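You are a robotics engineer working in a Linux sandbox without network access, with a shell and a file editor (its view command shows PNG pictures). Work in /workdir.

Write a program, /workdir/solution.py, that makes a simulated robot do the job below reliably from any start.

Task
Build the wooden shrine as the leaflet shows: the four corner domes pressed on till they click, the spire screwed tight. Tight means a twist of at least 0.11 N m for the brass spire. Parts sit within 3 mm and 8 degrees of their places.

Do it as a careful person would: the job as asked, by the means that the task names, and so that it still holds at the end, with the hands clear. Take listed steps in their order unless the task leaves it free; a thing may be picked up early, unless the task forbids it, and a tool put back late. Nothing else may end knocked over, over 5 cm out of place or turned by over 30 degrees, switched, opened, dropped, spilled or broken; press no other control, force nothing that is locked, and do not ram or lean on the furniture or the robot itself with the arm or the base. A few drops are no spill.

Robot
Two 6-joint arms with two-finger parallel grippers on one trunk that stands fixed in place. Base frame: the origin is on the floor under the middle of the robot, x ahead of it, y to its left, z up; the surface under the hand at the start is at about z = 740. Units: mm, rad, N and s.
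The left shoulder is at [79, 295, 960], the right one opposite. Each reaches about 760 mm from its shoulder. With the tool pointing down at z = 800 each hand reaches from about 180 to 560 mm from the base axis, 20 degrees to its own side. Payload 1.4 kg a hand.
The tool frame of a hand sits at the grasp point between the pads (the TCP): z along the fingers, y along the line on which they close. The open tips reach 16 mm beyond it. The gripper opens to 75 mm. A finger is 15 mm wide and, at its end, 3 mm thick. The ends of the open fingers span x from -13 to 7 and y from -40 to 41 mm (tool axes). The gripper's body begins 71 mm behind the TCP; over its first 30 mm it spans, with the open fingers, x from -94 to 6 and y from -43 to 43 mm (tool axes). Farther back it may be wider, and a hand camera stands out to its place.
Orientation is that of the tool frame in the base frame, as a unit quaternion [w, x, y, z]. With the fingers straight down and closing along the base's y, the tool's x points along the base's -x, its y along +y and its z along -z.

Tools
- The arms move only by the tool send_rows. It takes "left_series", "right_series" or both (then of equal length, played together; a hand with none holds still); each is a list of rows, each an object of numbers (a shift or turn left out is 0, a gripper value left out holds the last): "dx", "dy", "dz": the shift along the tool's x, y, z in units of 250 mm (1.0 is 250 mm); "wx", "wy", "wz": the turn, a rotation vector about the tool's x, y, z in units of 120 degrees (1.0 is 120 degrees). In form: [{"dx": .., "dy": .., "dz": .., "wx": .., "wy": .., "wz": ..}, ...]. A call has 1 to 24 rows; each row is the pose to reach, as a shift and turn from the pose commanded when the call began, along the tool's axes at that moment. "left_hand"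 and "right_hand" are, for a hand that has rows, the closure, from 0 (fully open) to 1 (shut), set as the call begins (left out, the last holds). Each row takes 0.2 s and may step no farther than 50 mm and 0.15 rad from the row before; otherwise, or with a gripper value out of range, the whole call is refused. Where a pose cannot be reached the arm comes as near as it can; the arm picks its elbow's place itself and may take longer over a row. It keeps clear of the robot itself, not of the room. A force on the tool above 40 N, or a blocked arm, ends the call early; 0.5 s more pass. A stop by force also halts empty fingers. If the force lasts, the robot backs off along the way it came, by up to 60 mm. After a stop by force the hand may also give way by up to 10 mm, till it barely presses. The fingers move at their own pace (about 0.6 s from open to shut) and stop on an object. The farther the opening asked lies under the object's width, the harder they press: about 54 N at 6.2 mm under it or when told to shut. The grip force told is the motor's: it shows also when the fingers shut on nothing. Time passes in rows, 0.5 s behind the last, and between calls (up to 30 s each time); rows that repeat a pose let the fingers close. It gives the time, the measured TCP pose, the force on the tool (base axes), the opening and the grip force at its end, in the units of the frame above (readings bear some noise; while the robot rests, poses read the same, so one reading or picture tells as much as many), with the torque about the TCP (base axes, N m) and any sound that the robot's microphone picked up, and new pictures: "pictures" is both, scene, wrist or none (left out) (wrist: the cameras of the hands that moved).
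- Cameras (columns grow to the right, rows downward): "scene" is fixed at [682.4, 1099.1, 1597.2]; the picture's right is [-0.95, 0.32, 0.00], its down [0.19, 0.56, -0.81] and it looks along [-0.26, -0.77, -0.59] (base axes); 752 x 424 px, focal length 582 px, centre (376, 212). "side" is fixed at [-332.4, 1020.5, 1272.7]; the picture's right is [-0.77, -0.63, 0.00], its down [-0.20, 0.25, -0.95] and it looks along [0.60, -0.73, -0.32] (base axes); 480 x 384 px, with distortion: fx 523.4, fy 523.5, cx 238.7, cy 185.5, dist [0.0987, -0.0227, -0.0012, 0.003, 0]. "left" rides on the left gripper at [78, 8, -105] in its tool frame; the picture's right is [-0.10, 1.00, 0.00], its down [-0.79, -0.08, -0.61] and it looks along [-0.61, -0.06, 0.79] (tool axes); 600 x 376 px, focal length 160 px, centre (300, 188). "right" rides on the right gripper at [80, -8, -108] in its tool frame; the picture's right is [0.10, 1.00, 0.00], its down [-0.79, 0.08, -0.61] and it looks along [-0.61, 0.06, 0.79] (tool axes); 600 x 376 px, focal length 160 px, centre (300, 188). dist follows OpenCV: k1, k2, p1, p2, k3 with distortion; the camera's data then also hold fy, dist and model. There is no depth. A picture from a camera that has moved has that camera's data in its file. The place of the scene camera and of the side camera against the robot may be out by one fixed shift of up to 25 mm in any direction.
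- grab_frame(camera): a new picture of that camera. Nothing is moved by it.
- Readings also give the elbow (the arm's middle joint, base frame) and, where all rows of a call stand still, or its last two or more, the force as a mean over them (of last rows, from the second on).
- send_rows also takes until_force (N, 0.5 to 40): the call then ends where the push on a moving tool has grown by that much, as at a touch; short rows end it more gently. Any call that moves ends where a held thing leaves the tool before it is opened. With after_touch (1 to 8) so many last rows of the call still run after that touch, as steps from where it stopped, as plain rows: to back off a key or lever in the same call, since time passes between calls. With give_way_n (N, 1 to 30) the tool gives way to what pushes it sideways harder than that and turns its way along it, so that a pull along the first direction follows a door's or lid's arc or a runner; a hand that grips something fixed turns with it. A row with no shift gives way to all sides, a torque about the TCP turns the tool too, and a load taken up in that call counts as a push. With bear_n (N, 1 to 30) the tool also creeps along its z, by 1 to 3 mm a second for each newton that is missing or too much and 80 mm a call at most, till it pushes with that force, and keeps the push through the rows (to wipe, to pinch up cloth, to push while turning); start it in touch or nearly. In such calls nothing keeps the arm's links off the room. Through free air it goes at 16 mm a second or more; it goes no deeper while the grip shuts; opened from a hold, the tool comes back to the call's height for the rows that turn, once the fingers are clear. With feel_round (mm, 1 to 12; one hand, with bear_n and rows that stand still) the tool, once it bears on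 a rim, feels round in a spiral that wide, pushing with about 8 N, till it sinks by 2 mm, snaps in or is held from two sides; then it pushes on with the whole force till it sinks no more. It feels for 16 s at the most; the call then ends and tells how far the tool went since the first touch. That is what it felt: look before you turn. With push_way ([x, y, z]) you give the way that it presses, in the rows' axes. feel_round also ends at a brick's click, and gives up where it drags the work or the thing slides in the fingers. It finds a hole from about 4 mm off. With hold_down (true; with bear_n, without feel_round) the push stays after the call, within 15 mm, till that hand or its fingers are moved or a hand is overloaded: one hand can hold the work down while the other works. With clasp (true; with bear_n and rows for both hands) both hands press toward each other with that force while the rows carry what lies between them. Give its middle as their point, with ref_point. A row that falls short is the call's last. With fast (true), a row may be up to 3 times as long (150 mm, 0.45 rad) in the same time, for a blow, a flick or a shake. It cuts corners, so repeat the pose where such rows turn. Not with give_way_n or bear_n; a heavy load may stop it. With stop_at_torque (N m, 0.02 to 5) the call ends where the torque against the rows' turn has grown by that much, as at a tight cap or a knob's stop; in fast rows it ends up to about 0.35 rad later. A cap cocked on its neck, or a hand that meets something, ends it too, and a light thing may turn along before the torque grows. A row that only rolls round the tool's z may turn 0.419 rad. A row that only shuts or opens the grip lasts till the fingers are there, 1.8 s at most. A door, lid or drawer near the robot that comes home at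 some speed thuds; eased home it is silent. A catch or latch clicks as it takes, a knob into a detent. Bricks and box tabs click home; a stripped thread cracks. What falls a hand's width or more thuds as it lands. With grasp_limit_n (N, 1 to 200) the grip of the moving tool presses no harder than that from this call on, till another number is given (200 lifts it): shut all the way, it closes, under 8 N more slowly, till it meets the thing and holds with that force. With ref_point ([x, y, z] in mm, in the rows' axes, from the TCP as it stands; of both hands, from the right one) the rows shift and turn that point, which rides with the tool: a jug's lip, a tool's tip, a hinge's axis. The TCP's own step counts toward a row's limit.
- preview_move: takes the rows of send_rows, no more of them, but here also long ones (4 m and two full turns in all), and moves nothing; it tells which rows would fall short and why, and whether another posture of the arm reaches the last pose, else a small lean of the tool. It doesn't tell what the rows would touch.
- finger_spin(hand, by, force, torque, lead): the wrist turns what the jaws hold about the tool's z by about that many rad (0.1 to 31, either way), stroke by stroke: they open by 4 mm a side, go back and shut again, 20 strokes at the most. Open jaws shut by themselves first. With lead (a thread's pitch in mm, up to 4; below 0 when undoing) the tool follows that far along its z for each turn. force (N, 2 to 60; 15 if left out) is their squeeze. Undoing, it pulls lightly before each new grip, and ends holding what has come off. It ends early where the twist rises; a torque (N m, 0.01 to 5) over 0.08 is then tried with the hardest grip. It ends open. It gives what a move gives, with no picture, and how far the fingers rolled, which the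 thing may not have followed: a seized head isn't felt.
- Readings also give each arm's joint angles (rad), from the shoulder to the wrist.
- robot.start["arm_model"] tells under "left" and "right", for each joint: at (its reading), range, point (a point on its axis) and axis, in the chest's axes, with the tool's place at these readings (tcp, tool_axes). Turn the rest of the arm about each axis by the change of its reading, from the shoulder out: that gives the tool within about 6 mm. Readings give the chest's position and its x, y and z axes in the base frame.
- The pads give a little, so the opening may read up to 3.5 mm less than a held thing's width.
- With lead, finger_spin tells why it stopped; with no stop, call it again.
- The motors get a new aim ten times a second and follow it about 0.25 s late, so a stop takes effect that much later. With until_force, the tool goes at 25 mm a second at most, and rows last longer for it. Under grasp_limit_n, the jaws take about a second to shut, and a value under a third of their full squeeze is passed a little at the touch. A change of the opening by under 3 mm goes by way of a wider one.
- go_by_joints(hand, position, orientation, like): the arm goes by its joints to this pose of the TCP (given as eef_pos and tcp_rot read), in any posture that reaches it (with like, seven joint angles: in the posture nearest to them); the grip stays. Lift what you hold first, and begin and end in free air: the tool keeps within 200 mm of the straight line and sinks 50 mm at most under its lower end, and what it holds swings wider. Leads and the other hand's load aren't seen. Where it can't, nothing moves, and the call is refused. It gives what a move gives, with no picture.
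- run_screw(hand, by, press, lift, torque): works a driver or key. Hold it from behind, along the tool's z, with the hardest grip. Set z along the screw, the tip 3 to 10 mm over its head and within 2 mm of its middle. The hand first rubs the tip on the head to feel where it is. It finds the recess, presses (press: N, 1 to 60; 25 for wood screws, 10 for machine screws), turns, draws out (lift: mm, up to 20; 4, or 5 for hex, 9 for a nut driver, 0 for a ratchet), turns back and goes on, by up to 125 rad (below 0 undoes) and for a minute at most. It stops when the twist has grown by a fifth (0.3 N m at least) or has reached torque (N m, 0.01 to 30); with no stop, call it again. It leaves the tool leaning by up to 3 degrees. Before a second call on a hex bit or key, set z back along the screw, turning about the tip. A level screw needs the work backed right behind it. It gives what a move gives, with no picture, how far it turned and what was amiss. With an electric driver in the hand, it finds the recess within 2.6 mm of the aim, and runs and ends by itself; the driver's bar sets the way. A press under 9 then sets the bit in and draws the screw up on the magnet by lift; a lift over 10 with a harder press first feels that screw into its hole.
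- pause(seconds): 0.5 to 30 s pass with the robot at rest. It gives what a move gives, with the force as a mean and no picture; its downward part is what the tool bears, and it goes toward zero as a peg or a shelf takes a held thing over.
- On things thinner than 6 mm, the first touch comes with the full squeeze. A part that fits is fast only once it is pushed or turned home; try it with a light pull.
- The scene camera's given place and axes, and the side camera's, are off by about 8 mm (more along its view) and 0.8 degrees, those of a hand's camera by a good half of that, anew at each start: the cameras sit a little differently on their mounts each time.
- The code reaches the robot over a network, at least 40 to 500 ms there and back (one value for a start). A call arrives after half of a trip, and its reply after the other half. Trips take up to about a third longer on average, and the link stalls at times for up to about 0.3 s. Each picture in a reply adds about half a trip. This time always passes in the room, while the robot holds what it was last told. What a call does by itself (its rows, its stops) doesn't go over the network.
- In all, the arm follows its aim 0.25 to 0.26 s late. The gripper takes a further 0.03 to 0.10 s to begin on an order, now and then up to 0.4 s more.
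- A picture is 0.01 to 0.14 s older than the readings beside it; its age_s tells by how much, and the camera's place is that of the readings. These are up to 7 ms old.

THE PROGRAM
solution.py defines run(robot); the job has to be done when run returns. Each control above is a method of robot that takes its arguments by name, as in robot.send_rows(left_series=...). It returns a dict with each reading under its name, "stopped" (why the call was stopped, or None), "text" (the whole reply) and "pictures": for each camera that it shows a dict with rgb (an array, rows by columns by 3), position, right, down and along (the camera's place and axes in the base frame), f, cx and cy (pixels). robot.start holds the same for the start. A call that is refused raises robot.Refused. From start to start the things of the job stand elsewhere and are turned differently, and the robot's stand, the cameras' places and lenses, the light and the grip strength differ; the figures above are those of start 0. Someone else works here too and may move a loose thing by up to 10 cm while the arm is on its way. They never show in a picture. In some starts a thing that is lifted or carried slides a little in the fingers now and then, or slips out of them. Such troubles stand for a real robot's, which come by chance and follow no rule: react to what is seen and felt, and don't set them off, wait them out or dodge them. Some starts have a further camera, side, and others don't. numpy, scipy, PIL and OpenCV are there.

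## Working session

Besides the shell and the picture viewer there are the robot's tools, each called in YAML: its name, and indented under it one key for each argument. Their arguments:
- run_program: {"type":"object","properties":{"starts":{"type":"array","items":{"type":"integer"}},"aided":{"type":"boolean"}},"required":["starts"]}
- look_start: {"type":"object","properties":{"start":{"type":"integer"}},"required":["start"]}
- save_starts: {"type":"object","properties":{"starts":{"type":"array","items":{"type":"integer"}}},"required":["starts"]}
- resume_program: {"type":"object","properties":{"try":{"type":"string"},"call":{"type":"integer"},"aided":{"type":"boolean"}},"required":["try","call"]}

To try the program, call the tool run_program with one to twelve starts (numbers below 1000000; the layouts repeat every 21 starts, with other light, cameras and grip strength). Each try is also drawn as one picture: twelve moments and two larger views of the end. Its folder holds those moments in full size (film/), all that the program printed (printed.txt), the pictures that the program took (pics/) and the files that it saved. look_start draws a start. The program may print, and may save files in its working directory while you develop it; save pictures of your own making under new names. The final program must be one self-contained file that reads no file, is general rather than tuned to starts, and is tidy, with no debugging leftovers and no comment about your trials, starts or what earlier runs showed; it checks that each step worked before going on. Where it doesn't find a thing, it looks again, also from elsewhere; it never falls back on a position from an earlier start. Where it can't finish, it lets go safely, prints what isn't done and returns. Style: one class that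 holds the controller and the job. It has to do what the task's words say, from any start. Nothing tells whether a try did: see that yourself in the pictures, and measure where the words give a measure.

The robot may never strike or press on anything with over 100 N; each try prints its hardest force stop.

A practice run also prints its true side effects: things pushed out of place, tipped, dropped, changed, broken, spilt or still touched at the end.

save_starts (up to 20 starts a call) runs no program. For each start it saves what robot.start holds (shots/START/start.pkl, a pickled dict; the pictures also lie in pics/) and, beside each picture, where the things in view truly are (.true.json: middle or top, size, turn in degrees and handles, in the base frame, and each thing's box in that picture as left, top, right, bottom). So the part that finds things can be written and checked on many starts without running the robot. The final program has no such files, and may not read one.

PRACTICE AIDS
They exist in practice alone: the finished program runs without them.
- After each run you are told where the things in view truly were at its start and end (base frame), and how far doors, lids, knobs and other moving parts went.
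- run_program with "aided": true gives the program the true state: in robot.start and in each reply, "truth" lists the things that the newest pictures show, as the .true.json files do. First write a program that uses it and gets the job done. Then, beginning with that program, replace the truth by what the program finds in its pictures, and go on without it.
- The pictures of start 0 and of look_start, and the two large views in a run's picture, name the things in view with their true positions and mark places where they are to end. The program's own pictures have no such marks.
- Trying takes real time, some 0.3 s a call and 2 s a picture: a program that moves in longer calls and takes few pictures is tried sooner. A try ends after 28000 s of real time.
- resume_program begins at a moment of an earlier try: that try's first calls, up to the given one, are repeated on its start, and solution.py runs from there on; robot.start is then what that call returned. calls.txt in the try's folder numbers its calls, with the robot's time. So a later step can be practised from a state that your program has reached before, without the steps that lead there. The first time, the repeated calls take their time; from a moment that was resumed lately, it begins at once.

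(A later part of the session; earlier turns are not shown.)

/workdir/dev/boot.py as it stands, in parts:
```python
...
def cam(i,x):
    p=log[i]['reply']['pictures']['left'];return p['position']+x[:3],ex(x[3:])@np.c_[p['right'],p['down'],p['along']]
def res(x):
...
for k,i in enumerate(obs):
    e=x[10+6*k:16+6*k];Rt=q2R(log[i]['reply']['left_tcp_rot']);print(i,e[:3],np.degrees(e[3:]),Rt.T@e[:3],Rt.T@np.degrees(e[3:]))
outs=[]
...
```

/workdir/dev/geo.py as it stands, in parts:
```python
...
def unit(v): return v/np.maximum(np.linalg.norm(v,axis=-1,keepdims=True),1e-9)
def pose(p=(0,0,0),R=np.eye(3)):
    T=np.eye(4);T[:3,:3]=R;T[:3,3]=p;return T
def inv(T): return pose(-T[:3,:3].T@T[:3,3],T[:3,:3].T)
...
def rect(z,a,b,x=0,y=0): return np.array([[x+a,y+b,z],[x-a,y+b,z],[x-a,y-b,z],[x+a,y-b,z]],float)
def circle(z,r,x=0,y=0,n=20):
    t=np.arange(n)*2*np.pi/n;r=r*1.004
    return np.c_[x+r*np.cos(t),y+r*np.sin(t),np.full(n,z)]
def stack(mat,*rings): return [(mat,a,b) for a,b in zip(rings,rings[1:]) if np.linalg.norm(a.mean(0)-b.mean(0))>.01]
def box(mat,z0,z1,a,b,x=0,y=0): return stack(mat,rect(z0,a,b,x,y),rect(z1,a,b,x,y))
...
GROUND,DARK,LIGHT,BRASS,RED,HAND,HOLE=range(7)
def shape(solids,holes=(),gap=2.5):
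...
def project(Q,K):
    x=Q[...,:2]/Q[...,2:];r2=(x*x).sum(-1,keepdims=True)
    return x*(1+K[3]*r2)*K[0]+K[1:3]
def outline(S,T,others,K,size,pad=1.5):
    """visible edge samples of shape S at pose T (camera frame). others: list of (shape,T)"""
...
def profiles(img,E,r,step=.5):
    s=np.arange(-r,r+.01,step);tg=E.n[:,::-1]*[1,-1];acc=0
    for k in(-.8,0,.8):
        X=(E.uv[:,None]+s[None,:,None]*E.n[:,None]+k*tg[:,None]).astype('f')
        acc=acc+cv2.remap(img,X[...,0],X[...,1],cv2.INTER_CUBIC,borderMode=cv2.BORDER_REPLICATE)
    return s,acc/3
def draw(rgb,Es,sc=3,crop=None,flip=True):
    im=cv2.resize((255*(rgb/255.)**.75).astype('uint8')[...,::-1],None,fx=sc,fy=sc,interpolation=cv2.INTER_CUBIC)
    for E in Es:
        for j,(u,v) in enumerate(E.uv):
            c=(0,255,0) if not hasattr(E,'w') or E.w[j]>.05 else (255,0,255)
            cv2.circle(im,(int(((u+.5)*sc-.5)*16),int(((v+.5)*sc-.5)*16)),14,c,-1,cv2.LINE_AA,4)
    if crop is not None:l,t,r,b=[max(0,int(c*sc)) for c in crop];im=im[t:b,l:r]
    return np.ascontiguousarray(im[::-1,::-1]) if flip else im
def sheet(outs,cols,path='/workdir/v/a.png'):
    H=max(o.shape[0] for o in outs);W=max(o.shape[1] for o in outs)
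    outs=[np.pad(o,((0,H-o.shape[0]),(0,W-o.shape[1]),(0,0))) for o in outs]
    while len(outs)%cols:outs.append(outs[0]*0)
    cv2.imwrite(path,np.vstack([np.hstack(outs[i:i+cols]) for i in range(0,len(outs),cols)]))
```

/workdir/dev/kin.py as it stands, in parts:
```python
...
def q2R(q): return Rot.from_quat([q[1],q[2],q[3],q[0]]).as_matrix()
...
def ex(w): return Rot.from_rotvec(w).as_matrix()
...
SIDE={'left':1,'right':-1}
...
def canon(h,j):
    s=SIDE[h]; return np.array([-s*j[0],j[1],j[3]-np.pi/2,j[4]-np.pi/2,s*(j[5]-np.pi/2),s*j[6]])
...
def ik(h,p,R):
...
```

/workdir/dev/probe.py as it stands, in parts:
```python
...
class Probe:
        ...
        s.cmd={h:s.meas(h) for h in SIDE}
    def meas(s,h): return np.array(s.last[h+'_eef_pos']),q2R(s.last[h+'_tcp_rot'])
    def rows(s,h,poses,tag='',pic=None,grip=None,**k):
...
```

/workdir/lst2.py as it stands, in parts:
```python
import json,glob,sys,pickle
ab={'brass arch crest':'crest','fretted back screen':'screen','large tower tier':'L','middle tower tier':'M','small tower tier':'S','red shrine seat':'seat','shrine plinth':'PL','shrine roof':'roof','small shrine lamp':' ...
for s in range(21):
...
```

```bash
cd /workdir/dev; df -h . | tail -1; cat > cal1.py <<'E'
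from geo import *
import pickle,sys
np.set_printoptions(precision=2,suppress=True,linewidth=170)
G0=dict(ta=84,tb=81,la=89,lb=87,lz0=8,lz1=12,sb=63,sf=-33,sy=58,ss=6.6,bl=45.5,bw=3.4,rl=33.5,ex=17,ea=20.5,eb=25.5,lx=-67,ly=58,lr=9.3,rt=12,hr=4.4,cx=-55,cw=2.9,cl=29.4,pw=6,ph=70,ra=67,rb=78)
def models(g):
    g=Rec(**g);mx=(g.sb+g.sf)/2;hx=(g.sb-g.sf)/2
    pl=shape(box(DARK,g.lz1,34,g.ta,g.tb)+box(DARK,g.lz0,g.lz1,g.la,g.lb),
      [rect(34,g.ss,g.ss,x,y) for x in(g.sb,g.sf) for y in(g.sy,-g.sy)]+[rect(34,g.bw,g.bl,g.sb)]+[rect(34,g.rl,g.bw,mx,y) for y in(g.sy,-g.sy)]+[rect(34,g.ea,g.eb,g.ex)]+[circle(34,g.lr,g.lx,y) for y in(g.ly,-g.ly)])
    rf=shape(box(LIGHT,0,g.rt,g.ra,g.rb)+box(DARK,g.rt,g.ph,g.pw,g.pw),[circle(g.rt,g.hr,x,y,12) for x in(hx,-hx) for y in(g.sy,-g.sy)]+[rect(g.rt,g.cw,g.cl,g.cx)])
    return pl,rf
FING=shape(sum([stack(HAND,rect(20,14,6,-3,s*39),rect(-75,55,24,-44,s*48)) for s in(1,-1)],[])+box(HAND,-160,-60,55,55,-44))
def features(rgb):
    f=rgb.astype('f')+6
    L=np.log(cv2.GaussianBlur(f,(0,0),.6))
    return np.dstack([f,np.clip((L[...,0]-L[...,1]-.04)/.22,0,1)])
def peaks(img,E,r,coarse):
    s,p=profiles(img,E,r+2.5)
    d=p[:,2:]-p[:,:-2];mean=(p[:,2:,:3]+p[:,:-2,:3]).mean(2)/2
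    g=np.linalg.norm(d[...,:3],axis=2);s=s[1:-1];hole=(E.mat==HOLE)[:,None]
    g=np.where(hole,np.maximum(d[...,:3].sum(2),0)/1.73,g)
    red=p[:,1:-1,3];a,b,c=g[:,3:-5],g[:,4:-4],g[:,5:-3]
    ins=red[:,:-8];out=red[:,8:]
    pl=np.where(hole,1,np.where((E.behind==GROUND)[:,None],np.clip((ins-out)*2,0,1),.5))
    st=np.where((b>=a)&(b>c),np.tanh(b/(mean[:,4:-4]*.2+5))**2*pl,0)
    pos=s[4:-4]+.5*.5*(a-c)/np.minimum(a-2*b+c,-1e-6)*(st>0)
    return pos,st
def jac(E,K):
    x=E.Q[:,:2]/E.Q[:,2:];g=np.c_[E.n,-(E.n*x).sum(1)]*K[0]/E.Q[:,2:]
    return g
def fitcam(img,C,tool,objs,K,radii=(24,10,4,2.5),sig=(12,.05)):
    for r in radii:
        Ci=inv(C);Es=[];J=[];PS=[];ST=[]
        for S,T in objs:
            E=outline(S,Ci@T,[(S2,Ci@T2) for S2,T2 in objs if T2 is not T]+[(FING,tool)],K,(600,376));Es.append(E)
            if not len(E.i):continue
            pos,st=peaks(img,E,r,r>5);g=jac(E,K);J.append(np.c_[-g,np.cross(g,E.Q)]);PS.append(pos);ST.append(st*np.minimum(E.plen/2,1)[:,None]*np.where((E.mat==HOLE)&(r>12),0,1)[:,None])
        J=np.concatenate(J);pos=np.concatenate(PS);st=np.concatenate(ST);x=np.zeros(6);n=np.arange(len(J))
        for sg in np.geomspace(r*.7,max(r*.12,.45),8):
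            d=J@x;sc=st/(1+((pos-d[:,None])/sg)**2)**2;k=sc.argmax(1);w=sc[n,k];y=pos[n,k]
            H=J.T@(J*w[:,None])/sg**2;x=np.linalg.solve(H+np.diag(np.repeat(sig,3)**-2.),J.T@(w*y)/sg**2)
        C=C@pose(x[:3],ex(x[3:]))
    o=0
    for E in Es: m=len(E.i);E.w=w[o:o+m];E.hit=E.uv+E.n*y[o:o+m,None];o+=m
    return C,Es,H
if __name__=='__main__':
  for run in sys.argv[1:]:
    log=pickle.load(open(f'../runs/{run}/log.pkl','rb'));tr={t['name']:t['centre'] for t in log[0]['reply']['truth']}
    pl,rf=models(G0);objs=[(pl,pose(tr['shrine plinth'][:2]+[749])),(rf,pose(tr['shrine roof'][:2]+[749]))]
    res=[];outs=[];corr={h:np.eye(4) for h in SIDE}
    for i,e in enumerate(log):
        if e['tag']!='cal':continue
        h=e['h'];r=e['reply'];p=r['pictures'][h];K=np.array([p['f'],p['cx']-.5,p['cy']-.5,0])
        C0=pose(p['position'],Rot.from_matrix(np.c_[p['right'],p['down'],p['along']]).as_matrix());Tt=pose(r[h+'_eef_pos'],q2R(r[h+'_tcp_rot']))
        C,Es,H=fitcam(features(p['rgb']),C0@corr[h],inv(C0)@Tt,objs,K,(24,16,8,4,2.5))
        sc=sum(E.w.sum() for E in Es)/sum(np.minimum(E.plen/2,1).sum() for E in Es)
        if sc>.3:corr[h]=inv(C0)@C
        res.append(dict(i=i,h=h,C=C,C0=C0,Tt=Tt,Es=Es,K=K,sc=sc,q=canon(h,r[h+'_joint angles']),qc=ik(h,*e['cmd']),qp=ik(h,*log[i-1]['cmd']) if log[i-1].get('h')==h else None,F=r[h+'_contact_force']+r[h+'_torque'],objs=[T for S,T in objs]))
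        if len(res)%23==1:outs.append(draw(p['rgb'],Es,1.5,(0,0,600,260)))
    print(run,np.round([r['sc'] for r in res],2))
    pickle.dump(res,open(f'cal_{run}.pkl','wb'))
  sheet(outs,2)
E
time python3 cal1.py 007_start12 007_start1 007_start0
```

```text
/dev/vda        252G  1.8G   80G   3% /
007_start12 [0.64 0.63 0.59 0.58 0.61 0.6  0.54 0.53 0.61 0.58 0.65 0.47 0.55 0.55 0.4  0.57 0.64 0.54 0.57 0.51 0.54 0.46 0.54 0.47 0.56 0.64 0.74 0.54 0.58 0.57 0.6  0.65 0.6
 0.6  0.53 0.57 0.51 0.54 0.55 0.52 0.51 0.45 0.55 0.55 0.51 0.54 0.45 0.42 0.46 0.61 0.54 0.56 0.54 0.53 0.55 0.53 0.57 0.53 0.67 0.7  0.57 0.54 0.55 0.44 0.5  0.55
 0.6  0.55 0.47 0.46 0.49 0.55 0.58 0.54 0.51 0.58 0.54 0.6  0.56 0.58 0.64 0.69 0.64 0.59 0.52 0.52 0.61 0.5  0.42 0.5 ]
007_start1 [0.67 0.55 0.58 0.58 0.57 0.49 0.53 0.66 0.55 0.56 0.62 0.54 0.55 0.68 0.65 0.62 0.53 0.71 0.49 0.52 0.66 0.6  0.56 0.62 0.58 0.6  0.68 0.59 0.67 0.6  0.67 0.56 0.57
 0.63 0.58 0.59 0.51 0.57 0.64 0.66 0.6  0.67 0.59 0.56 0.47 0.44 0.52 0.59 0.49 0.55 0.55 0.62 0.54 0.62 0.63 0.46 0.5  0.58 0.53 0.55 0.6  0.52 0.62 0.53 0.55 0.55
 0.5  0.54 0.53 0.44 0.49 0.62 0.58 0.55 0.54 0.54 0.59 0.55 0.47 0.52 0.42 0.41 0.48 0.63 0.52 0.53 0.55 0.58 0.48 0.45]
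007_start0 [0.61 0.52 0.5  0.49 0.57 0.45 0.56 0.51 0.51 0.47 0.49 0.43 0.52 0.55 0.58 0.49 0.61 0.48 0.49 0.58 0.52 0.53 0.43 0.49 0.53 0.45 0.57 0.5  0.52 0.49 0.49 0.55 0.55
 0.39 0.51 0.51 0.55 0.49 0.47 0.44 0.44 0.53 0.45 0.46 0.55 0.56 0.6  0.57 0.46 0.56 0.53 0.54 0.61 0.56 0.48 0.6  0.61 0.7  0.65 0.62 0.65 0.69 0.64 0.53 0.59 0.51
 0.66 0.61 0.59 0.53 0.55 0.61 0.59 0.52 0.67 0.68 0.66 0.59 0.54 0.58 0.57 0.66 0.53 0.61 0.61 0.46 0.52 0.58 0.67 0.66]
real	0m35.729s
user	0m34.499s
sys	0m1.146s
```

View /workdir/v/a.png

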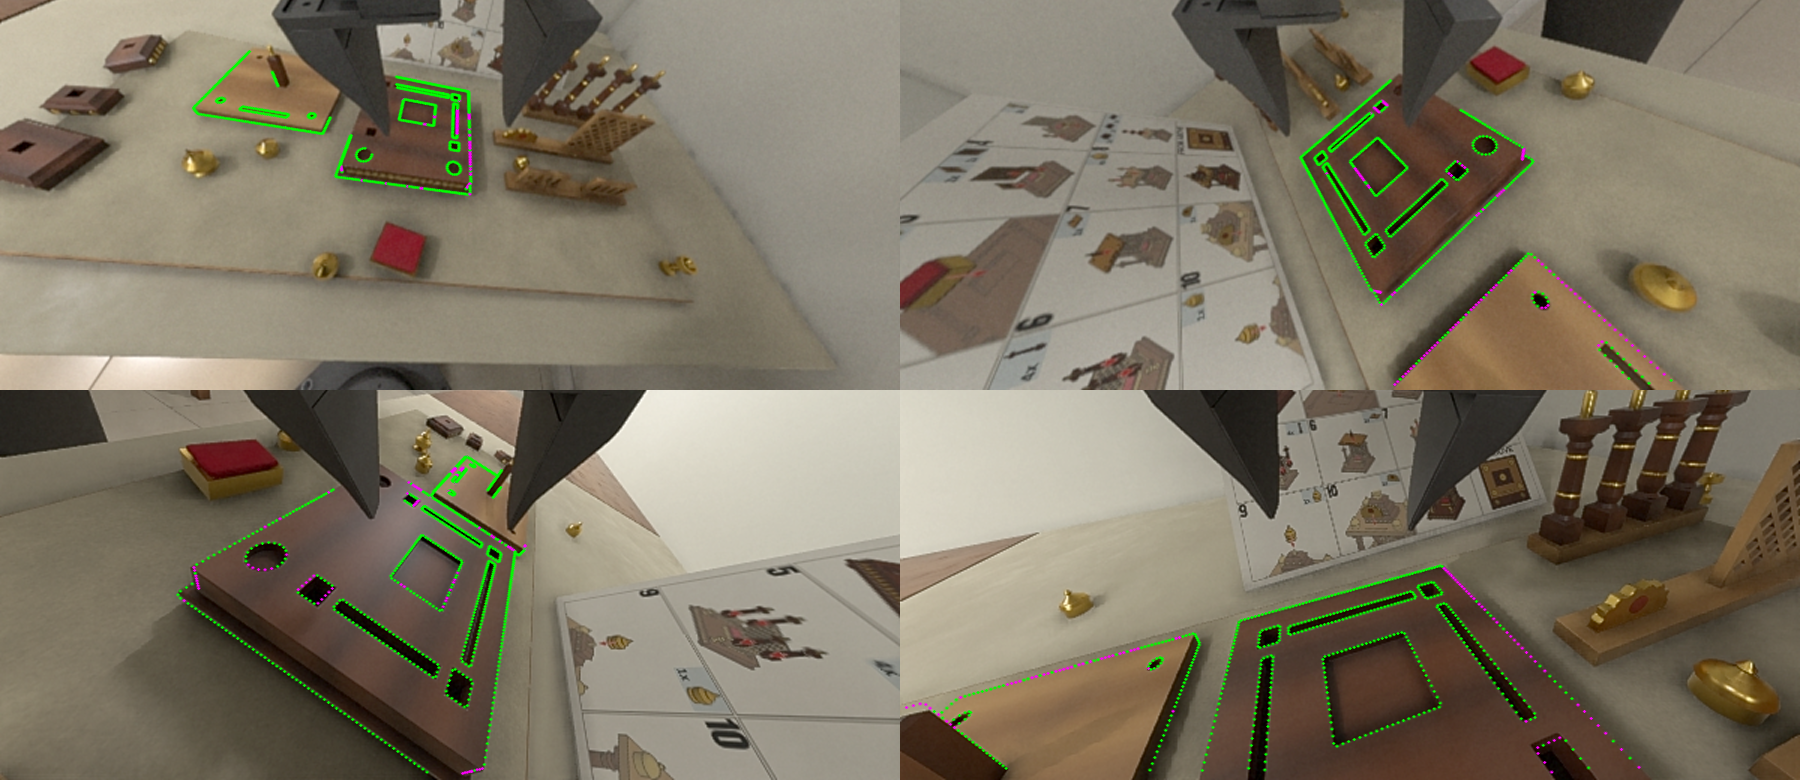

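```bash
cd /workdir/dev; cat > cal2.py <<'E'
from cal1 import *
runs=['007_start12','007_start1','007_start0']
data=[]
for run in runs:
    log=pickle.load(open(f'../runs/{run}/log.pkl','rb'))
    for r in pickle.load(open(f'cal_{run}.pkl','rb')):
        r['rgb']=log[r['i']]['reply']['pictures'][r['h']]['rgb'];r['cam']=(run,r['h']);data.append(r)
    del log
cams=sorted(set(r['cam'] for r in data));Ks={r['cam']:r['K'].copy() for r in data}
g=dict(G0,ox=0,oy=0);names=[n for n in g if n not in('oy',)];ng=len(names);N=ng+4*len(cams)
for it in range(5):
    M=models(g);dP=[[],[]]
    for n in names:
        M2=models({**g,n:g[n]+1e-4})
        for k in(0,1):dP[k].append((M2[k].P-M[k].P)/1e-4+(k==0)*np.array([n=='ox',n=='oy',0]))
    dP=[np.stack(d,1) for d in dP]
    H=np.zeros((N,N));b=np.zeros(N);rs=[]
    for r in data:
        K=Ks[r['cam']];objs=[(M[0],r['objs'][0]@pose([g['ox'],g['oy'],0])),(M[1],r['objs'][1])]
        r['C'],r['Es'],r['H']=fitcam(features(r['rgb']),r['C'],inv(r['C0'])@r['Tt'],objs,K,(8,5) if it<2 else (4,2.5))
        Js=[];ys=[];ws=[]
        for k,E in enumerate(r['Es']):
            if not len(E.i):continue
            gg=jac(E,K);J=np.zeros((len(gg),N+6));J[:,N:]=np.c_[-gg,np.cross(gg,E.Q)]
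            J[:,:ng]=np.einsum('ni,nki->nk',gg@r['C'][:3,:3].T,dP[k][E.i])
            x=E.Q[:,:2]/E.Q[:,2:];nx=(x*E.n).sum(1);c=ng+4*cams.index(r['cam'])
            J[:,c:c+4]=np.c_[nx,E.n,nx*K[0]*(x*x).sum(1)]
            Js.append(J);ys.append(((E.hit-project(app(inv(r['C'])@objs[k][1],M[k].P[E.i]),K))*E.n).sum(1));ws.append(E.w)
        J=np.concatenate(Js);y=np.concatenate(ys);w=np.concatenate(ws);h=J.T@(J*w[:,None]);v=J.T@(w*y)
        X=np.linalg.solve(h[N:,N:],np.c_[h[N:,:N],v[N:]]);H+=h[:N,:N]-h[:N,N:]@X[:,:-1];b+=v[:N]-h[:N,N:]@X[:,-1];r['X']=X;rs.append([(w*y*y).sum(),w.sum(),len(w)])
    d=np.linalg.solve(H+1e-3*np.eye(N),b)
    for r in data: x=r['X'][:,-1]-r['X'][:,:-1]@d;r['C']=r['C']@pose(x[:3],ex(x[3:]))
    for n,v in zip(names,d):g[n]+=v
    for k,c in enumerate(cams):Ks[c]=Ks[c]+d[ng+4*k:ng+4*k+4]
    rs=np.sum(rs,0);print(it,np.sqrt(rs[0]/rs[1]),rs[1]/rs[2])
print({k:round(float(v),2) for k,v in g.items()})
for c in cams:print(c,Ks[c]*[1,1,1,100])
for r in data:r['K']=Ks[r['cam']];del r['rgb'];del r['Es']
pickle.dump((data,g,Ks),open('cal2.pkl','wb'))
E
time python3 cal2.py
```

```text
0 0.2242165914235416 0.45191380771612943
1 0.17145040563554795 0.5234705338337506
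2 0.14111522288827122 0.5031545350129514
3 0.13978119133694758 0.5056939931343909
4 0.13952876220939167 0.5054856771683995
{'ta': 83.73, 'tb': 81.68, 'la': 88.49, 'lb': 86.46, 'lz0': 9.11, 'lz1': 13.29, 'sb': 63.09, 'sf': -30.96, 'sy': 58.01, 'ss': 6.62, 'bl': 45.23, 'bw': 3.15, 'rl': 33.2, 'ex': 17.92, 'ea': 20.51, 'eb': 25.52, 'lx': -65.98, 'ly': 57.98, 'lr': 9.43, 'rt': 12.08, 'hr': 4.38, 'cx': -54.05, 'cw': 2.62, 'cl': 29.24, 'pw': 5.87, 'ph': 69.84, 'ra': 66.89, 'rb': 77.89, 'ox': -0.2, 'oy': 0.0}
('007_start0', 'left') [159.32 299.49 187.3   -0.01]
('007_start0', 'right') [159.76 299.64 187.72  -0.01]
('007_start1', 'left') [159.59 299.39 187.15  -0.  ]
('007_start1', 'right') [159.41 299.52 187.16   0.01]
('007_start12', 'left') [159.49 299.26 187.09  -0.03]
('007_start12', 'right') [159.66 299.67 187.5    0.02]
real	1m11.174s
user	2m5.326s
sys	0m6.919s
```

```bash
cd /workdir/dev; cat > cal3.py <<'E'
from cal1 import *
from scipy.optimize import least_squares
data,g,Ks=pickle.load(open('cal2.pkl','rb'))
def grav(h,q):
    p,R,P,A=fk(h,q,True)
    ms=[(1,(P[1]+P[2])/2,1.47),(2,(P[2]+P[3])/2,.98),(3,P[4]*.8+P[3]*.2+A[4]*50,.47),(4,P[4],.4),(5,P[4]+R[:,2]*65+R[:,0]*10,.7)]
    return np.array([sum(A[j]@np.cross(c-P[j],[0,0,-9.81*m]) for k,c,m in ms if k>=j) for j in range(6)])/1000
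def feats(r,kinds):
    q=r['q'];F=[]
    for k in kinds:
        F.append({'off':np.ones(6),'g':r['g'],'sg':np.tanh(r['g']/.05),'q':q,'fr':(r['qc']-q)*100,'sfr':np.sign(r['qc']-r['qp']) if r['qp'] is not None else 0*q,'s':np.sin(q),'c':np.cos(q),'s2':np.sin(2*q),'c2':np.cos(2*q)}[k])
    return np.array(F)
for r in data:r['g']=grav(r['h'],r['q']);r['q']=ik(r['h'],r['Tt'][:3,3],r['Tt'][:3,:3])
def fit(D,kinds):
    h=D[0]['h'];F=[feats(r,kinds) for r in D];X0=[inv(r['Tt'])@r['C0'] for r in D]
    def errs(x):
        o=[]
        for r,f,x0 in zip(D,F,X0):
            C=pose(*fk(h,r['q']+(f*x[6:].reshape(-1,6)).sum(0)))@x0@pose(x[:3],ex(x[3:6]));E=inv(r['C'])@C;o.append(np.r_[E[:3,3],rv(E[:3,:3])])
        return np.array(o)
    L=[np.linalg.cholesky(np.linalg.inv(np.linalg.inv(r['H'])*3+np.diag(np.repeat([.2,.001],3)**2))).T for r in D]
    x=least_squares(lambda x:np.r_[np.concatenate([l@e for l,e in zip(L,errs(x))]),x[6:]/.05],np.zeros(6+6*len(kinds)),loss='soft_l1',x_scale='jac',max_nfev=8).x
    return x,errs(x)
if __name__=='__main__':
  for c in sorted(Ks)[:4]:
    D=[r for r in data if r['cam']==c]
    for kinds in(['off'],['off','g'],['off','g','sg','sfr'],['off','g','sg','sfr','q']):
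        x,e=fit(D,kinds);print(c,kinds,'rms',e.std(0)*np.repeat([1,57.3],3),'X',x[:3],x[3:6]*57.3)
    print(x[6:].reshape(-1,6)*57.3)
E
time python3 cal3.py
```

```text
('007_start0', 'left') ['off'] rms [3.   2.11 1.32 0.3  0.47 0.37] X [ -0.39  -0.18 -10.91] [ 0.56 -0.15  0.69]
('007_start0', 'left') ['off', 'g'] rms [2.5  2.01 1.26 0.36 0.43 0.51] X [-1.33 -1.51 -9.49] [ 0.83 -0.14  0.72]
('007_start0', 'left') ['off', 'g', 'sg', 'sfr'] rms [3.46 2.15 1.31 0.34 0.39 0.43] X [ -0.07   0.09 -11.3 ] [ 0.66 -0.11  0.81]
('007_start0', 'left') ['off', 'g', 'sg', 'sfr', 'q'] rms [3.25 2.19 1.24 0.38 0.45 0.45] X [ -0.57  -0.4  -11.09] [ 0.56 -0.16  0.82]
[[ 0.13 -0.01  0.02  0.33  1.21 -0.39]
 [-0.   -0.    0.01  0.33 -0.18 -1.68]
 [ 0.   -0.01  0.02  0.33 -0.01 -0.21]
 [-0.05 -0.02 -0.02 -0.06 -0.12  0.11]
 [-0.34 -0.1  -0.1  -0.19 -0.83 -0.1 ]]
('007_start0', 'right') ['off'] rms [1.67 1.34 1.14 0.32 0.4  0.37] X [-0.66 -0.41  7.08] [-0.1  -0.99  0.35]
('007_start0', 'right') ['off', 'g'] rms [1.62 1.38 1.07 0.27 0.31 0.36] X [-1.53 -1.    8.54] [-0.09 -0.87  0.41]
('007_start0', 'right') ['off', 'g', 'sg', 'sfr'] rms [1.48 1.29 0.95 0.31 0.31 0.35] X [-1.56 -0.97  7.57] [-0.03 -0.92  0.43]
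('007_start0', 'right') ['off', 'g', 'sg', 'sfr', 'q'] rms [1.72 1.76 1.24 0.38 0.31 0.4 ] X [-1.14 -0.32  8.55] [-0.12 -1.    0.19]
[[-0.22  0.17  0.11  0.11 -0.88 -0.37]
 [ 0.    0.01  0.02  0.13  2.15 -2.78]
 [ 0.    0.17  0.11  0.11  0.2  -0.23]
 [-0.11 -0.01  0.03 -0.02 -0.13 -0.09]
 [-0.32  0.13  0.01 -0.17  1.02  0.02]]
('007_start1', 'left') ['off'] rms [1.51 3.23 1.32 0.72 0.33 0.23] X [-3.42 -2.81  3.77] [0.13 1.11 0.16]
('007_start1', 'left') ['off', 'g'] rms [1.53 3.1  1.25 0.71 0.33 0.23] X [-3.64 -2.09  3.38] [0.13 1.15 0.22]
('007_start1', 'left') ['off', 'g', 'sg', 'sfr'] rms [1.51 3.24 1.15 0.82 0.35 0.31] X [-3.43 -1.82  2.68] [0.13 1.17 0.2 ]
('007_start1', 'left') ['off', 'g', 'sg', 'sfr', 'q'] rms [1.39 2.98 1.11 0.76 0.33 0.34] X [-3.17 -1.63  2.47] [0.15 1.16 0.1 ]
[[-0.34  0.15 -0.01 -0.19  1.76  1.34]
 [ 0.    0.01 -0.   -0.11 -0.91 -1.38]
 [-0.    0.15 -0.01 -0.19 -0.03 -0.24]
 [-0.13 -0.02  0.02  0.03 -0.07 -0.15]
 [ 0.35  0.2   0.22  0.07 -0.01 -0.02]]
('007_start1', 'right') ['off'] rms [1.99 2.25 1.02 0.46 0.34 0.27] X [ 0.29 -4.86  2.87] [ 0.35  1.44 -1.39]
('007_start1', 'right') ['off', 'g'] rms [1.91 2.39 1.13 0.45 0.26 0.3 ] X [ 0.39 -3.85  2.91] [ 0.41  1.32 -1.41]
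('007_start1', 'right') ['off', 'g', 'sg', 'sfr'] rms [1.62 2.36 1.05 0.46 0.23 0.33] X [-0.13 -3.37  2.01] [ 0.3   1.26 -1.42]
('007_start1', 'right') ['off', 'g', 'sg', 'sfr', 'q'] rms [2.08 2.35 1.28 0.59 0.27 0.25] X [-0.44 -3.22  1.8 ] [ 0.33  1.35 -1.34]
[[-0.17  0.23  0.07  0.09  0.47  1.81]
 [ 0.    0.02  0.02  0.18  1.32 -4.2 ]
 [-0.    0.23  0.07  0.09  0.15 -0.36]
 [-0.12 -0.04  0.07 -0.04 -0.05 -0.05]
 [-0.35  0.09  0.14 -0.01 -0.3  -0.08]]
real	0m21.602s
user	0m23.960s
sys	0m0.110s
```

```bash
cd /workdir/dev; cat > cal4.py <<'E'
from cal3 import *
def lin(r,dq,X):
    p,R,P,A=fk(r['h'],r['q']+dq,True);C=pose(p,R)@inv(r['Tt'])@r['C0']@pose(X[:3],ex(X[3:]))
    E=inv(C)@r['C'];Rc=C[:3,:3]
    return np.r_[E[:3,3],rv(E[:3,:3])],np.c_[np.cross(A,C[:3,3]-P)@Rc,A@Rc].T
def fit(D,ff,prior=.05):
    F=[ff(r) for r in D];x=np.zeros(6+F[0].shape[1])
    L=[np.linalg.cholesky(np.linalg.inv(np.linalg.inv(r['H'])*3+np.diag(np.repeat([.15,.001],3)**2))).T for r in D]
    for it in range(6):
        A=[];b=[];es=[];dqs=[]
        for r,f,l in zip(D,F,L):
            e,J=lin(r,f@x[6:],x[:6]);w=1 if it<2 else 1/np.sqrt(1+((l@e)**2).mean()/9);A.append(w*l@np.c_[np.eye(6),J@f]);b.append(w*l@e);es.append(e);dqs.append(np.linalg.solve(J,e)+f@x[6:])
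        A=np.concatenate(A);b=np.concatenate(b);Pr=np.diag(np.r_[np.zeros(6),np.ones(len(x)-6)/prior**2])
        x=x+np.linalg.solve(A.T@A+Pr,A.T@b-Pr@x)
    return x,np.array(es),np.array(dqs),np.sqrt((b*b).mean())
def kinds(ks): return lambda r:np.hstack([np.diag(f) for f in feats(r,ks)])
def plot(xs,ys,W=290,H=170):
    im=np.full((H,W,3),255,'uint8');x=(xs-xs.min())/np.ptp(xs)*(W-20)+10;y=H-10-(ys-ys.min())/np.ptp(ys)*(H-30)
    for a,b in zip(x,y):cv2.circle(im,(int(a),int(b)),2,(200,0,0),-1)
    cv2.putText(im,f'x {xs.min():.1f}..{xs.max():.1f} y {ys.min():.2f}..{ys.max():.2f}',(3,12),0,.42,(0,0,0));im[-1]=0;im[:,-1]=0;return im
if __name__=='__main__':
  outs=[]
  for c in sorted(Ks)[:4]:
    D=[r for r in data if r['cam']==c]
    for ks in(['off'],['off','g'],['off','g','sg','sfr'],['off','g','sg','sfr','s','c'],['off','g','sg','sfr','fr','s','c','s2','c2']):
        x,e,dq,chi=fit(D,kinds(ks));print(c,len(ks),'chi %.2f'%chi,'rms',e.std(0)*np.repeat([1,57.3],3),'X',x[:3],x[3:6]*57.3)
    outs+=[plot(np.array([r['q'][j] for r in D]),dq[:,j]*57.3) for j in range(6)]
  sheet(outs,6)
E
time python3 cal4.py
```

```text
('007_start0', 'left') 1 chi 2.40 rms [2.09 2.07 1.24 0.24 0.32 0.26] X [ 22.63  -1.22 -11.36] [ 0.3  -6.29  8.35]
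('007_start0', 'left') 2 chi 2.09 rms [1.68 1.77 1.41 0.31 0.26 0.23] X [ 15.88  -2.43 -11.04] [ 0.2  -4.55  6.1 ]
('007_start0', 'left') 4 chi 1.93 rms [1.42 1.6  1.06 0.29 0.22 0.24] X [ 15.74  -1.22 -13.07] [ 0.13 -4.5   5.96]
('007_start0', 'left') 6 chi 1.68 rms [1.16 1.42 0.78 0.29 0.21 0.24] X [  1.64  -0.92 -14.  ] [ 0.09 -0.71  1.  ]
('007_start0', 'left') 9 chi 1.65 rms [1.13 1.4  0.78 0.3  0.21 0.25] X [  1.14  -0.88 -14.  ] [ 0.06 -0.56  0.8 ]
('007_start0', 'right') 1 chi 1.97 rms [1.28 1.14 0.89 0.19 0.24 0.21] X [ 8.11 -0.76  8.77] [-0.24 -3.87  4.68]
('007_start0', 'right') 2 chi 1.90 rms [1.17 1.1  0.91 0.21 0.22 0.18] X [ 7.33 -1.82  9.42] [-0.25 -3.62  4.46]
('007_start0', 'right') 4 chi 1.71 rms [0.99 1.   0.68 0.19 0.2  0.17] X [ 2.1  -1.87  8.77] [-0.3  -2.12  2.57]
('007_start0', 'right') 6 chi 1.55 rms [0.79 0.82 0.52 0.17 0.17 0.15] X [ 4.6 -1.4  8.1] [-0.29 -2.82  3.58]
('007_start0', 'right') 9 chi 1.53 rms [0.78 0.82 0.49 0.17 0.18 0.15] X [ 4.57 -1.29  8.09] [-0.32 -2.82  3.57]
('007_start1', 'left') 1 chi 1.75 rms [0.76 1.27 0.92 0.26 0.19 0.15] X [-12.26  -2.5    4.2 ] [-0.08  3.86 -4.28]
('007_start1', 'left') 2 chi 1.72 rms [0.75 1.21 0.92 0.26 0.17 0.16] X [-16.04  -3.01   5.7 ] [-0.05  4.92 -5.68]
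('007_start1', 'left') 4 chi 1.57 rms [0.73 1.19 0.92 0.25 0.16 0.15] X [-11.18  -3.28   4.69] [-0.07  3.53 -3.9 ]
('007_start1', 'left') 6 chi 1.53 rms [0.74 1.12 0.89 0.24 0.16 0.15] X [-10.66  -3.5    4.74] [-0.04  3.37 -3.74]
('007_start1', 'left') 9 chi 1.50 rms [0.75 1.12 0.82 0.24 0.16 0.15] X [-8.35 -3.75  4.58] [-0.03  2.71 -2.9 ]
('007_start1', 'right') 1 chi 1.74 rms [1.11 0.97 0.8  0.11 0.22 0.15] X [-4.44 -5.62  3.07] [ 0.12  2.83 -4.02]
('007_start1', 'right') 2 chi 1.64 rms [1.06 0.84 0.79 0.12 0.22 0.14] X [-6.27 -6.23  3.66] [ 0.12  3.34 -4.69]
('007_start1', 'right') 4 chi 1.35 rms [1.01 0.69 0.66 0.13 0.19 0.16] X [-4.09 -5.98  3.37] [ 0.1   2.77 -3.9 ]
('007_start1', 'right') 6 chi 1.27 rms [1.01 0.64 0.6  0.13 0.19 0.17] X [-2.2  -5.65  3.33] [ 0.04  2.25 -3.22]
('007_start1', 'right') 9 chi 1.25 rms [1.01 0.65 0.58 0.12 0.19 0.17] X [-3.1  -5.57  3.3 ] [ 0.03  2.5  -3.55]
real	0m2.790s
user	0m3.483s
sys	0m0.119s
```

View /workdir/v/a.png

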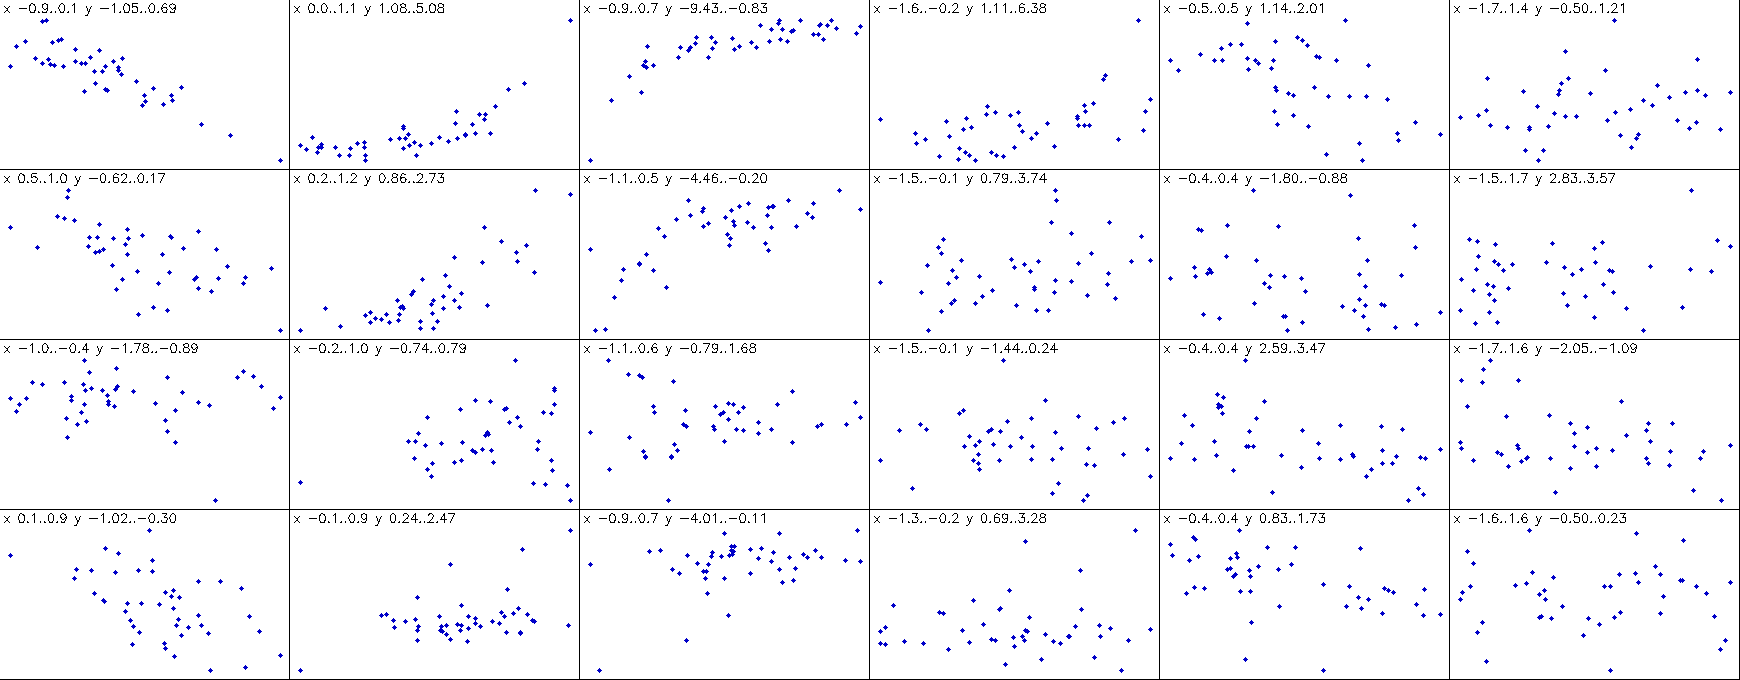

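```bash
cd /workdir/dev; cat > cal5.py <<'E'
from cal4 import *
def sk(v):return np.array([[0,-v[2],v[1]],[v[2],0,-v[0]],[-v[1],v[0],0]])
def cols(r,ks):
    p,R,P,A=fk(r['h'],r['q'],True);C=r['C'];Rc=C[:3,:3];c=C[:3,3]
    J=np.c_[np.cross(A,c-P)@Rc,A@Rc].T;out=[];pr=[];nm=[]
    Rs=[np.eye(3)]
    for a,v in zip(AX,r['q']):Rs.append(Rs[-1]@(Rx,Ry,Rz)[a](v))
    def add(M,s,n):out.append(M);pr.extend([s]*M.shape[1]);nm.extend([n]*M.shape[1])
    tr=lambda Rr:np.r_[Rc.T@Rr,0*Rr]
    ro=lambda Rr,pt:np.r_[-Rc.T@sk(c-pt)@Rr,Rc.T@Rr]/57.3
    add(np.eye(6)[:,:3],8,'X');add(np.eye(6)[:,3:]/57.3,.6,'Xr')
    for k in ks:
        if k=='base':add(tr(np.eye(3)),10,k)
        elif k=='baser':add(ro(np.eye(3)[:,:2],P[0]),1,k)
        elif k=='link':
            for i in(1,2,3,4,5):add(tr(Rs[i]),2,k)
        elif k=='tilt':
            for i in(1,2,3,4,5):add(ro(Rs[i],P[i]),1,k)
        elif k=='tcpr':add(ro(np.eye(3),p),3,k)
        else:add(J*feats(r,[k])[0]/57.3,3 if k=='off' else 1,k)
    return np.hstack(out),np.array(pr),np.array(nm)
def fit2(D,ks):
    L=[np.linalg.cholesky(np.linalg.inv(np.linalg.inv(r['H'])+np.diag(np.repeat([.1,.0005],3)**2))).T for r in D]
    M=[cols(r,ks) for r in D];pr,nm=M[0][1:];E=[inv(r['C'])@r['C0'] for r in D];y=[-np.r_[e[:3,3],rv(e[:3,:3])] for e in E]
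    y=[np.r_[v[:3]+.5*np.cross(v[3:],v[:3]),v[3:]] for v in y];w=np.ones(len(D))
    for it in range(4):
        A=np.concatenate([k*l@m[0] for k,l,m in zip(w,L,M)]);b=np.concatenate([k*l@v for k,l,v in zip(w,L,y)])
        H=A.T@A+np.diag(pr**-2.);x=np.linalg.solve(H,A.T@b);e=np.array([v-m[0]@x for v,m in zip(y,M)]);z=np.array([l@v for l,v in zip(L,e)]);w=1/np.sqrt(1+(z*z).mean(1)/9)
    return x,nm,e,np.sqrt(np.median((z*z).mean(1)))
if __name__=='__main__':
  for ks in(['off'],['off','base'],['off','base','baser'],['off','base','tcpr'],['off','link'],['off','tilt'],['off','base','g'],['off','base','sfr'],['off','base','sfr','g'],['off','base','sfr','g','sg'],['off','base','sfr','g','sg','q'],['off','base','baser','sfr','g','sg','link','tilt'],['off','base','baser','sfr','g','sg','fr','s','c','s2','c2','link','tilt']):
    o=[fit2([r for r in data if r['cam']==c],ks) for c in sorted(Ks)]
    print(ks,np.array([a[3] for a in o]),np.median(np.abs(np.concatenate([a[2] for a in o])),0)*1.48*np.repeat([1,57.3],3))
  for c in sorted(Ks):
    x,nm,e,chi=fit2([r for r in data if r['cam']==c],['off','base','baser','sfr','g','sg'])
    print(c,*[f'{n}{x[nm==n]}' for n in dict.fromkeys(nm)])
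E
time python3 cal5.py
```

```text
['off'] [6.12 4.51 3.87 3.93 7.49 5.82] [1.72 1.54 1.07 0.24 0.27 0.2 ]
['off', 'base'] [2.81 3.25 3.74 2.8  3.83 3.14] [0.88 0.96 0.66 0.19 0.18 0.18]
['off', 'base', 'baser'] [2.63 2.89 2.66 2.63 2.86 2.83] [0.7  0.68 0.57 0.13 0.14 0.13]
['off', 'base', 'tcpr'] [2.49 3.04 2.92 2.61 3.34 3.08] [0.76 0.96 0.66 0.14 0.13 0.13]
['off', 'link'] [3.82 3.52 3.23 3.07 4.95 2.99] [1.1  1.   0.8  0.16 0.17 0.16]
['off', 'tilt'] [5.37 3.52 3.38 3.4  6.21 4.84] [1.1  1.28 0.97 0.18 0.18 0.15]
['off', 'base', 'g'] [2.42 2.85 3.45 2.73 3.15 2.65] [0.81 0.86 0.61 0.19 0.18 0.15]
['off', 'base', 'sfr'] [1.9  2.29 3.06 2.14 2.95 1.75] [0.79 0.93 0.54 0.18 0.16 0.15]
['off', 'base', 'sfr', 'g'] [1.88 2.23 2.85 1.93 2.39 1.42] [0.73 0.85 0.54 0.17 0.14 0.15]
['off', 'base', 'sfr', 'g', 'sg'] [1.81 2.25 2.94 1.91 2.41 1.43] [0.75 0.85 0.53 0.16 0.13 0.15]
['off', 'base', 'sfr', 'g', 'sg', 'q'] [1.68 2.06 2.64 1.89 2.39 1.35] [0.7  0.79 0.51 0.16 0.12 0.14]
['off', 'base', 'baser', 'sfr', 'g', 'sg', 'link', 'tilt'] [1.26 1.31 1.19 1.48 1.23 0.96] [0.4  0.42 0.31 0.08 0.07 0.06]
['off', 'base', 'baser', 'sfr', 'g', 'sg', 'fr', 's', 'c', 's2', 'c2', 'link', 'tilt'] [1.12 1.19 1.04 1.39 1.14 0.86] [0.39 0.37 0.26 0.07 0.07 0.06]
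('007_start0', 'left') X[ -1.83  -1.33 -14.17] Xr[ 0.11  0.16 -0.21] off[-0.46  0.3   0.23  0.81  1.56 -0.59] base[ 9.07 -0.81 -0.74] baser[-0.16 -0.79] sfr[-0.09 -0.02  0.01  0.   -0.03 -0.03] g[0.   0.03 0.03 0.29 0.48 0.23] sg[0.   0.03 0.03 0.54 0.11 0.05]
('007_start0', 'right') X[-4.57 -2.18  8.2 ] Xr[-0.44 -0.25  0.29] off[ 0.38  0.68  0.    1.16 -1.16 -1.74] base[ 6.54 -1.26 -1.22] baser[ 0.16 -1.06] sfr[-0.09 -0.03 -0.   -0.01 -0.02 -0.03] g[0.   0.03 0.02 0.32 1.04 0.03] sg[0.   0.08 0.   0.14 0.03 0.08]
('007_start1', 'left') X[ 0.66 -5.13  5.52] Xr[-0.07  0.24  0.15] off[-0.69  0.43  0.49 -1.32  2.11  2.21] base[-2.76 -1.01  2.5 ] baser[-0.   -1.12] sfr[-0.09 -0.02 -0.01 -0.   -0.02 -0.04] g[ 0.    0.03  0.05  0.38  0.66 -0.02] sg[ 0.    0.05  0.05 -0.15  0.11  0.04]
('007_start1', 'right') X[ 5.39 -5.59  3.89] Xr[ 0.08  0.08 -0.4 ] off[-0.51  0.34 -0.64  0.99  1.75  3.56] base[ 3.82 -0.28 -2.54] baser[-0.14 -0.59] sfr[-0.09 -0.02 -0.01 -0.01 -0.03 -0.05] g[ 0.    0.02  0.06  0.25  0.58 -0.17] sg[ 0.    0.04 -0.07  0.51  0.07  0.02]
('007_start12', 'left') X[-2.91 -4.17 -0.77] Xr[-0.13 -0.29  0.46] off[ 0.71 -0.07  0.59  2.06 -2.39 -2.02] base[12.93 -0.37 -0.64] baser[ 0.43 -0.55] sfr[-0.11 -0.03 -0.   -0.   -0.04 -0.01] g[ 0.    0.04 -0.04  0.5   0.68 -0.09] sg[ 0.   -0.01  0.07  0.31  0.1   0.  ]
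('007_start12', 'right') X[ 2.92 -4.43 -7.36] Xr[-0.13 -0.11 -0.27] off[ 0.2   0.   -0.08 -3.29  0.16 -0.9 ] base[-9.71 -1.86  0.55] baser[-0.13 -0.53] sfr[-0.13 -0.01 -0.   -0.01 -0.02 -0.03] g[ 0.    0.04  0.02  0.28  0.89 -0.13] sg[ 0.    0.   -0.01  0.85  0.07  0.04]
real	0m2.946s
user	0m3.056s
sys	0m0.121s
```

```bash
cd /workdir/dev; cat > cal6.py <<'E'
from cal5 import *
KS=['off','base','baser','sfr','g','sg','link','tilt']
def calibrated(run,calrun='007_start0'):
    X={h:fit2([r for r in data if r['cam']==(calrun,h)],KS)[0] for h in SIDE}
    log=pickle.load(open(f'../runs/{run}/log.pkl','rb'));out={}
    for i,e in enumerate(log):
        if i==0 or not e['reply'].get('pictures'):continue
        h=e['h'];rp=e['reply'];p=rp['pictures'][h]
        C0=pose(p['position'],Rot.from_matrix(np.c_[p['right'],p['down'],p['along']]).as_matrix());Tt=pose(rp[h+'_eef_pos'],q2R(rp[h+'_tcp_rot']))
        q=ik(h,Tt[:3,3],Tt[:3,:3]);r=dict(h=h,C=C0,C0=C0,Tt=Tt,q=q,g=grav(h,q),qc=ik(h,*e['cmd']),qp=ik(h,*log[i-1]['cmd']) if log[i-1].get('h')==h else None)
        for k in range(2):
            d=cols(r,KS)[0]@X[h];d[:3]-=.5*np.cross(d[3:],d[:3]);r['C']=C0@inv(pose(-d[:3],ex(-d[3:])))
        r.update(rgb=p['rgb'],K=Ks[(calrun,h)],opening=rp[h+'_opening'],reply=rp);out[i]=r
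    return out
if __name__=='__main__':
    o=calibrated('006_start0');o.update({100+k:v for k,v in calibrated('007_start0').items()});pickle.dump(o,open('pics0.pkl','wb'))
    for c in sorted(Ks):
        x,nm,e,chi=fit2([r for r in data if r['cam']==c],KS)
        print(c,*[f'{n}{x[nm==n].round(1)}' for n in('off','base','baser','link','tilt')])
E
python3 cal6.py | tr -s ' '; cat > side.py <<'E'
from cal1 import *
pics=pickle.load(open('/workdir/dev/pics0.pkl','rb'))
def ray(i,u,v):
    r=pics[i];K=r['K'];return r['C'][:3,3],r['C'][:3,:3]@unit(np.array([(u-K[1])/K[0],(v-K[2])/K[0],1]))
def tri(*rs):
    A=np.zeros((3,3));b=np.zeros(3)
    for o,d in rs:M=np.eye(3)-np.outer(d,d);A+=M;b+=M@o
    return np.linalg.solve(A,b)
def onz(r,z):return r[0]+r[1]*(z-r[0][2])/r[1][2]
def B(i,x,y):return ray(i,519.5-x/1.8,259.5-y/1.8)
def side(i,p,w,z0,z1,S=8,ax=None,up=np.array([0,0,1.]),grid=5):
    r=pics[i];p=np.array(p,float)
    ax=unit(np.cross(p-r['C'][:3,3],up)) if ax is None else np.array(ax,float)
    u,v=np.meshgrid(np.arange(-w*S,w*S+1)/S,np.arange(z1*S,z0*S-1,-1)/S)
    X=project(app(inv(r['C']),p+u[...,None]*ax+v[...,None]*up),r['K']).astype('f')
    o=(255*(cv2.remap(r['rgb'],X[...,0],X[...,1],cv2.INTER_CUBIC)/255.)**.7).astype('uint8')[...,::-1].copy()
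    m=cv2.dilate(((u%grid==0)&(v%grid==0)).astype('uint8'),np.ones((2,2)))>0;o[m]=(255,255,0);o[((u==0)|(v==0))&((u+v)%1==0)]=(255,0,0)
    cv2.putText(o,f'{i} top={z1}',(3,12),0,.45,(255,0,0));return o
if __name__=='__main__':
    sp=tri(B(13,292,211),B(17,697,194));dm=tri(B(13,437,177),B(17,733,143));print(sp,dm)
    sheet([side(13,[*sp[:2],749],25,-10,50),side(13,[*dm[:2],749],25,-10,50),side(30,[326,-333,749],25,-10,50),side(6,[520,245,749],25,35,95),
      side(40,[575,-333,753],25,95,155),side(40,[575,-333,753],25,45,105),side(41,[575,-333,753],25,-10,50),side(34,[495,-135,754],33,-10,50,6,ax=[0,-1,0])],4)
E
python3 side.py
```

```text
('007_start0', 'left') off[-0.5 0.2 0.1 0.7 1.4 -0.3] base[ 9. -0.9 -0.9] baser[-0.1 -0.8] link[-0.1 0.2 -0. 0. 0.2 0.1 -0. 0.2 0.1 -0. 0.2 -0.4 -0. -0.1 1.4] tilt[-0.1 0. -0.1 -0.1 0. 0. 0. 0.1 0.1 0.2 0.1 -0.1 0.2 -0.1 -0. ]
('007_start0', 'right') off[ 0.2 0.7 -0.1 1.1 -0.9 -2. ] base[ 7.3 -0.7 -1.5] baser[ 0.1 -0.9] link[-1.5 -0.1 -0.1 0.1 -0.1 0.7 0.1 -0.1 0.1 -0.2 -0.1 0.2 -0.2 0.5 0. ] tilt[-0.3 0.1 0. -0. -0. 0.1 0.1 0.1 0.1 -0.1 0.1 -0.1 -0.1 -0.1 -0.2]
('007_start1', 'left') off[-0.8 0.4 0.6 -1. 1.8 2.3] base[-3.6 -0.9 1.5] baser[-0.1 -1.1] link[ 1.5 0.6 0.1 -0. 0.6 -0.1 -0.1 0.6 -0.2 -0. 0.6 1. -0. -0.5 0.3] tilt[ 0. 0. -0.1 -0.1 0.1 0.1 -0. -0.1 0. 0.2 -0.1 0.1 0.2 -0. 0.3]
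('007_start1', 'right') off[-0.5 0.1 -0.4 0.9 1.3 3.4] base[ 4. 0. -2.5] baser[-0.2 -0.5] link[ 0.1 -0.1 -0.1 0.1 -0.1 -0.2 -0.3 -0.1 0.1 0.1 -0.1 -0.6 0.1 -0.3 1.3] tilt[ 0.1 0. -0. 0. -0. 0.1 0.1 0.1 0. 0.1 0.1 0.1 0.1 -0.2 0.4]
('007_start12', 'left') off[ 0.6 -0.3 1.1 1.8 -2. -2.6] base[12.9 -0.2 -0.3] baser[ 0.4 -0.5] link[ 2.2 0.2 -0. -0.1 0.2 -0.5 -0.6 0.2 -0.1 -0.5 0.2 0.1 -0.5 -0.4 0.2] tilt[ 0. -0. 0. -0. 0.1 0. -0. 0.2 0. -0.2 0. 0.1 -0.2 -0.1 -0.3]
('007_start12', 'right') off[ 0.2 0.1 -0.2 -2.8 0.1 -0.6] base[-10.1 -1.5 1.3] baser[-0.1 -0.6] link[-0.5 -0.2 0.1 0. -0.2 -0.2 0.6 -0.2 -0.1 0.2 -0.2 0.3 0.2 0.2 1.3] tilt[-0.1 0. 0. 0. -0. -0.1 0. -0.3 0. 0. -0.2 -0. 0. 0.1 -0.1]
[385.7  271.36 790.2 ] [414.67 217.37 780.18]
```

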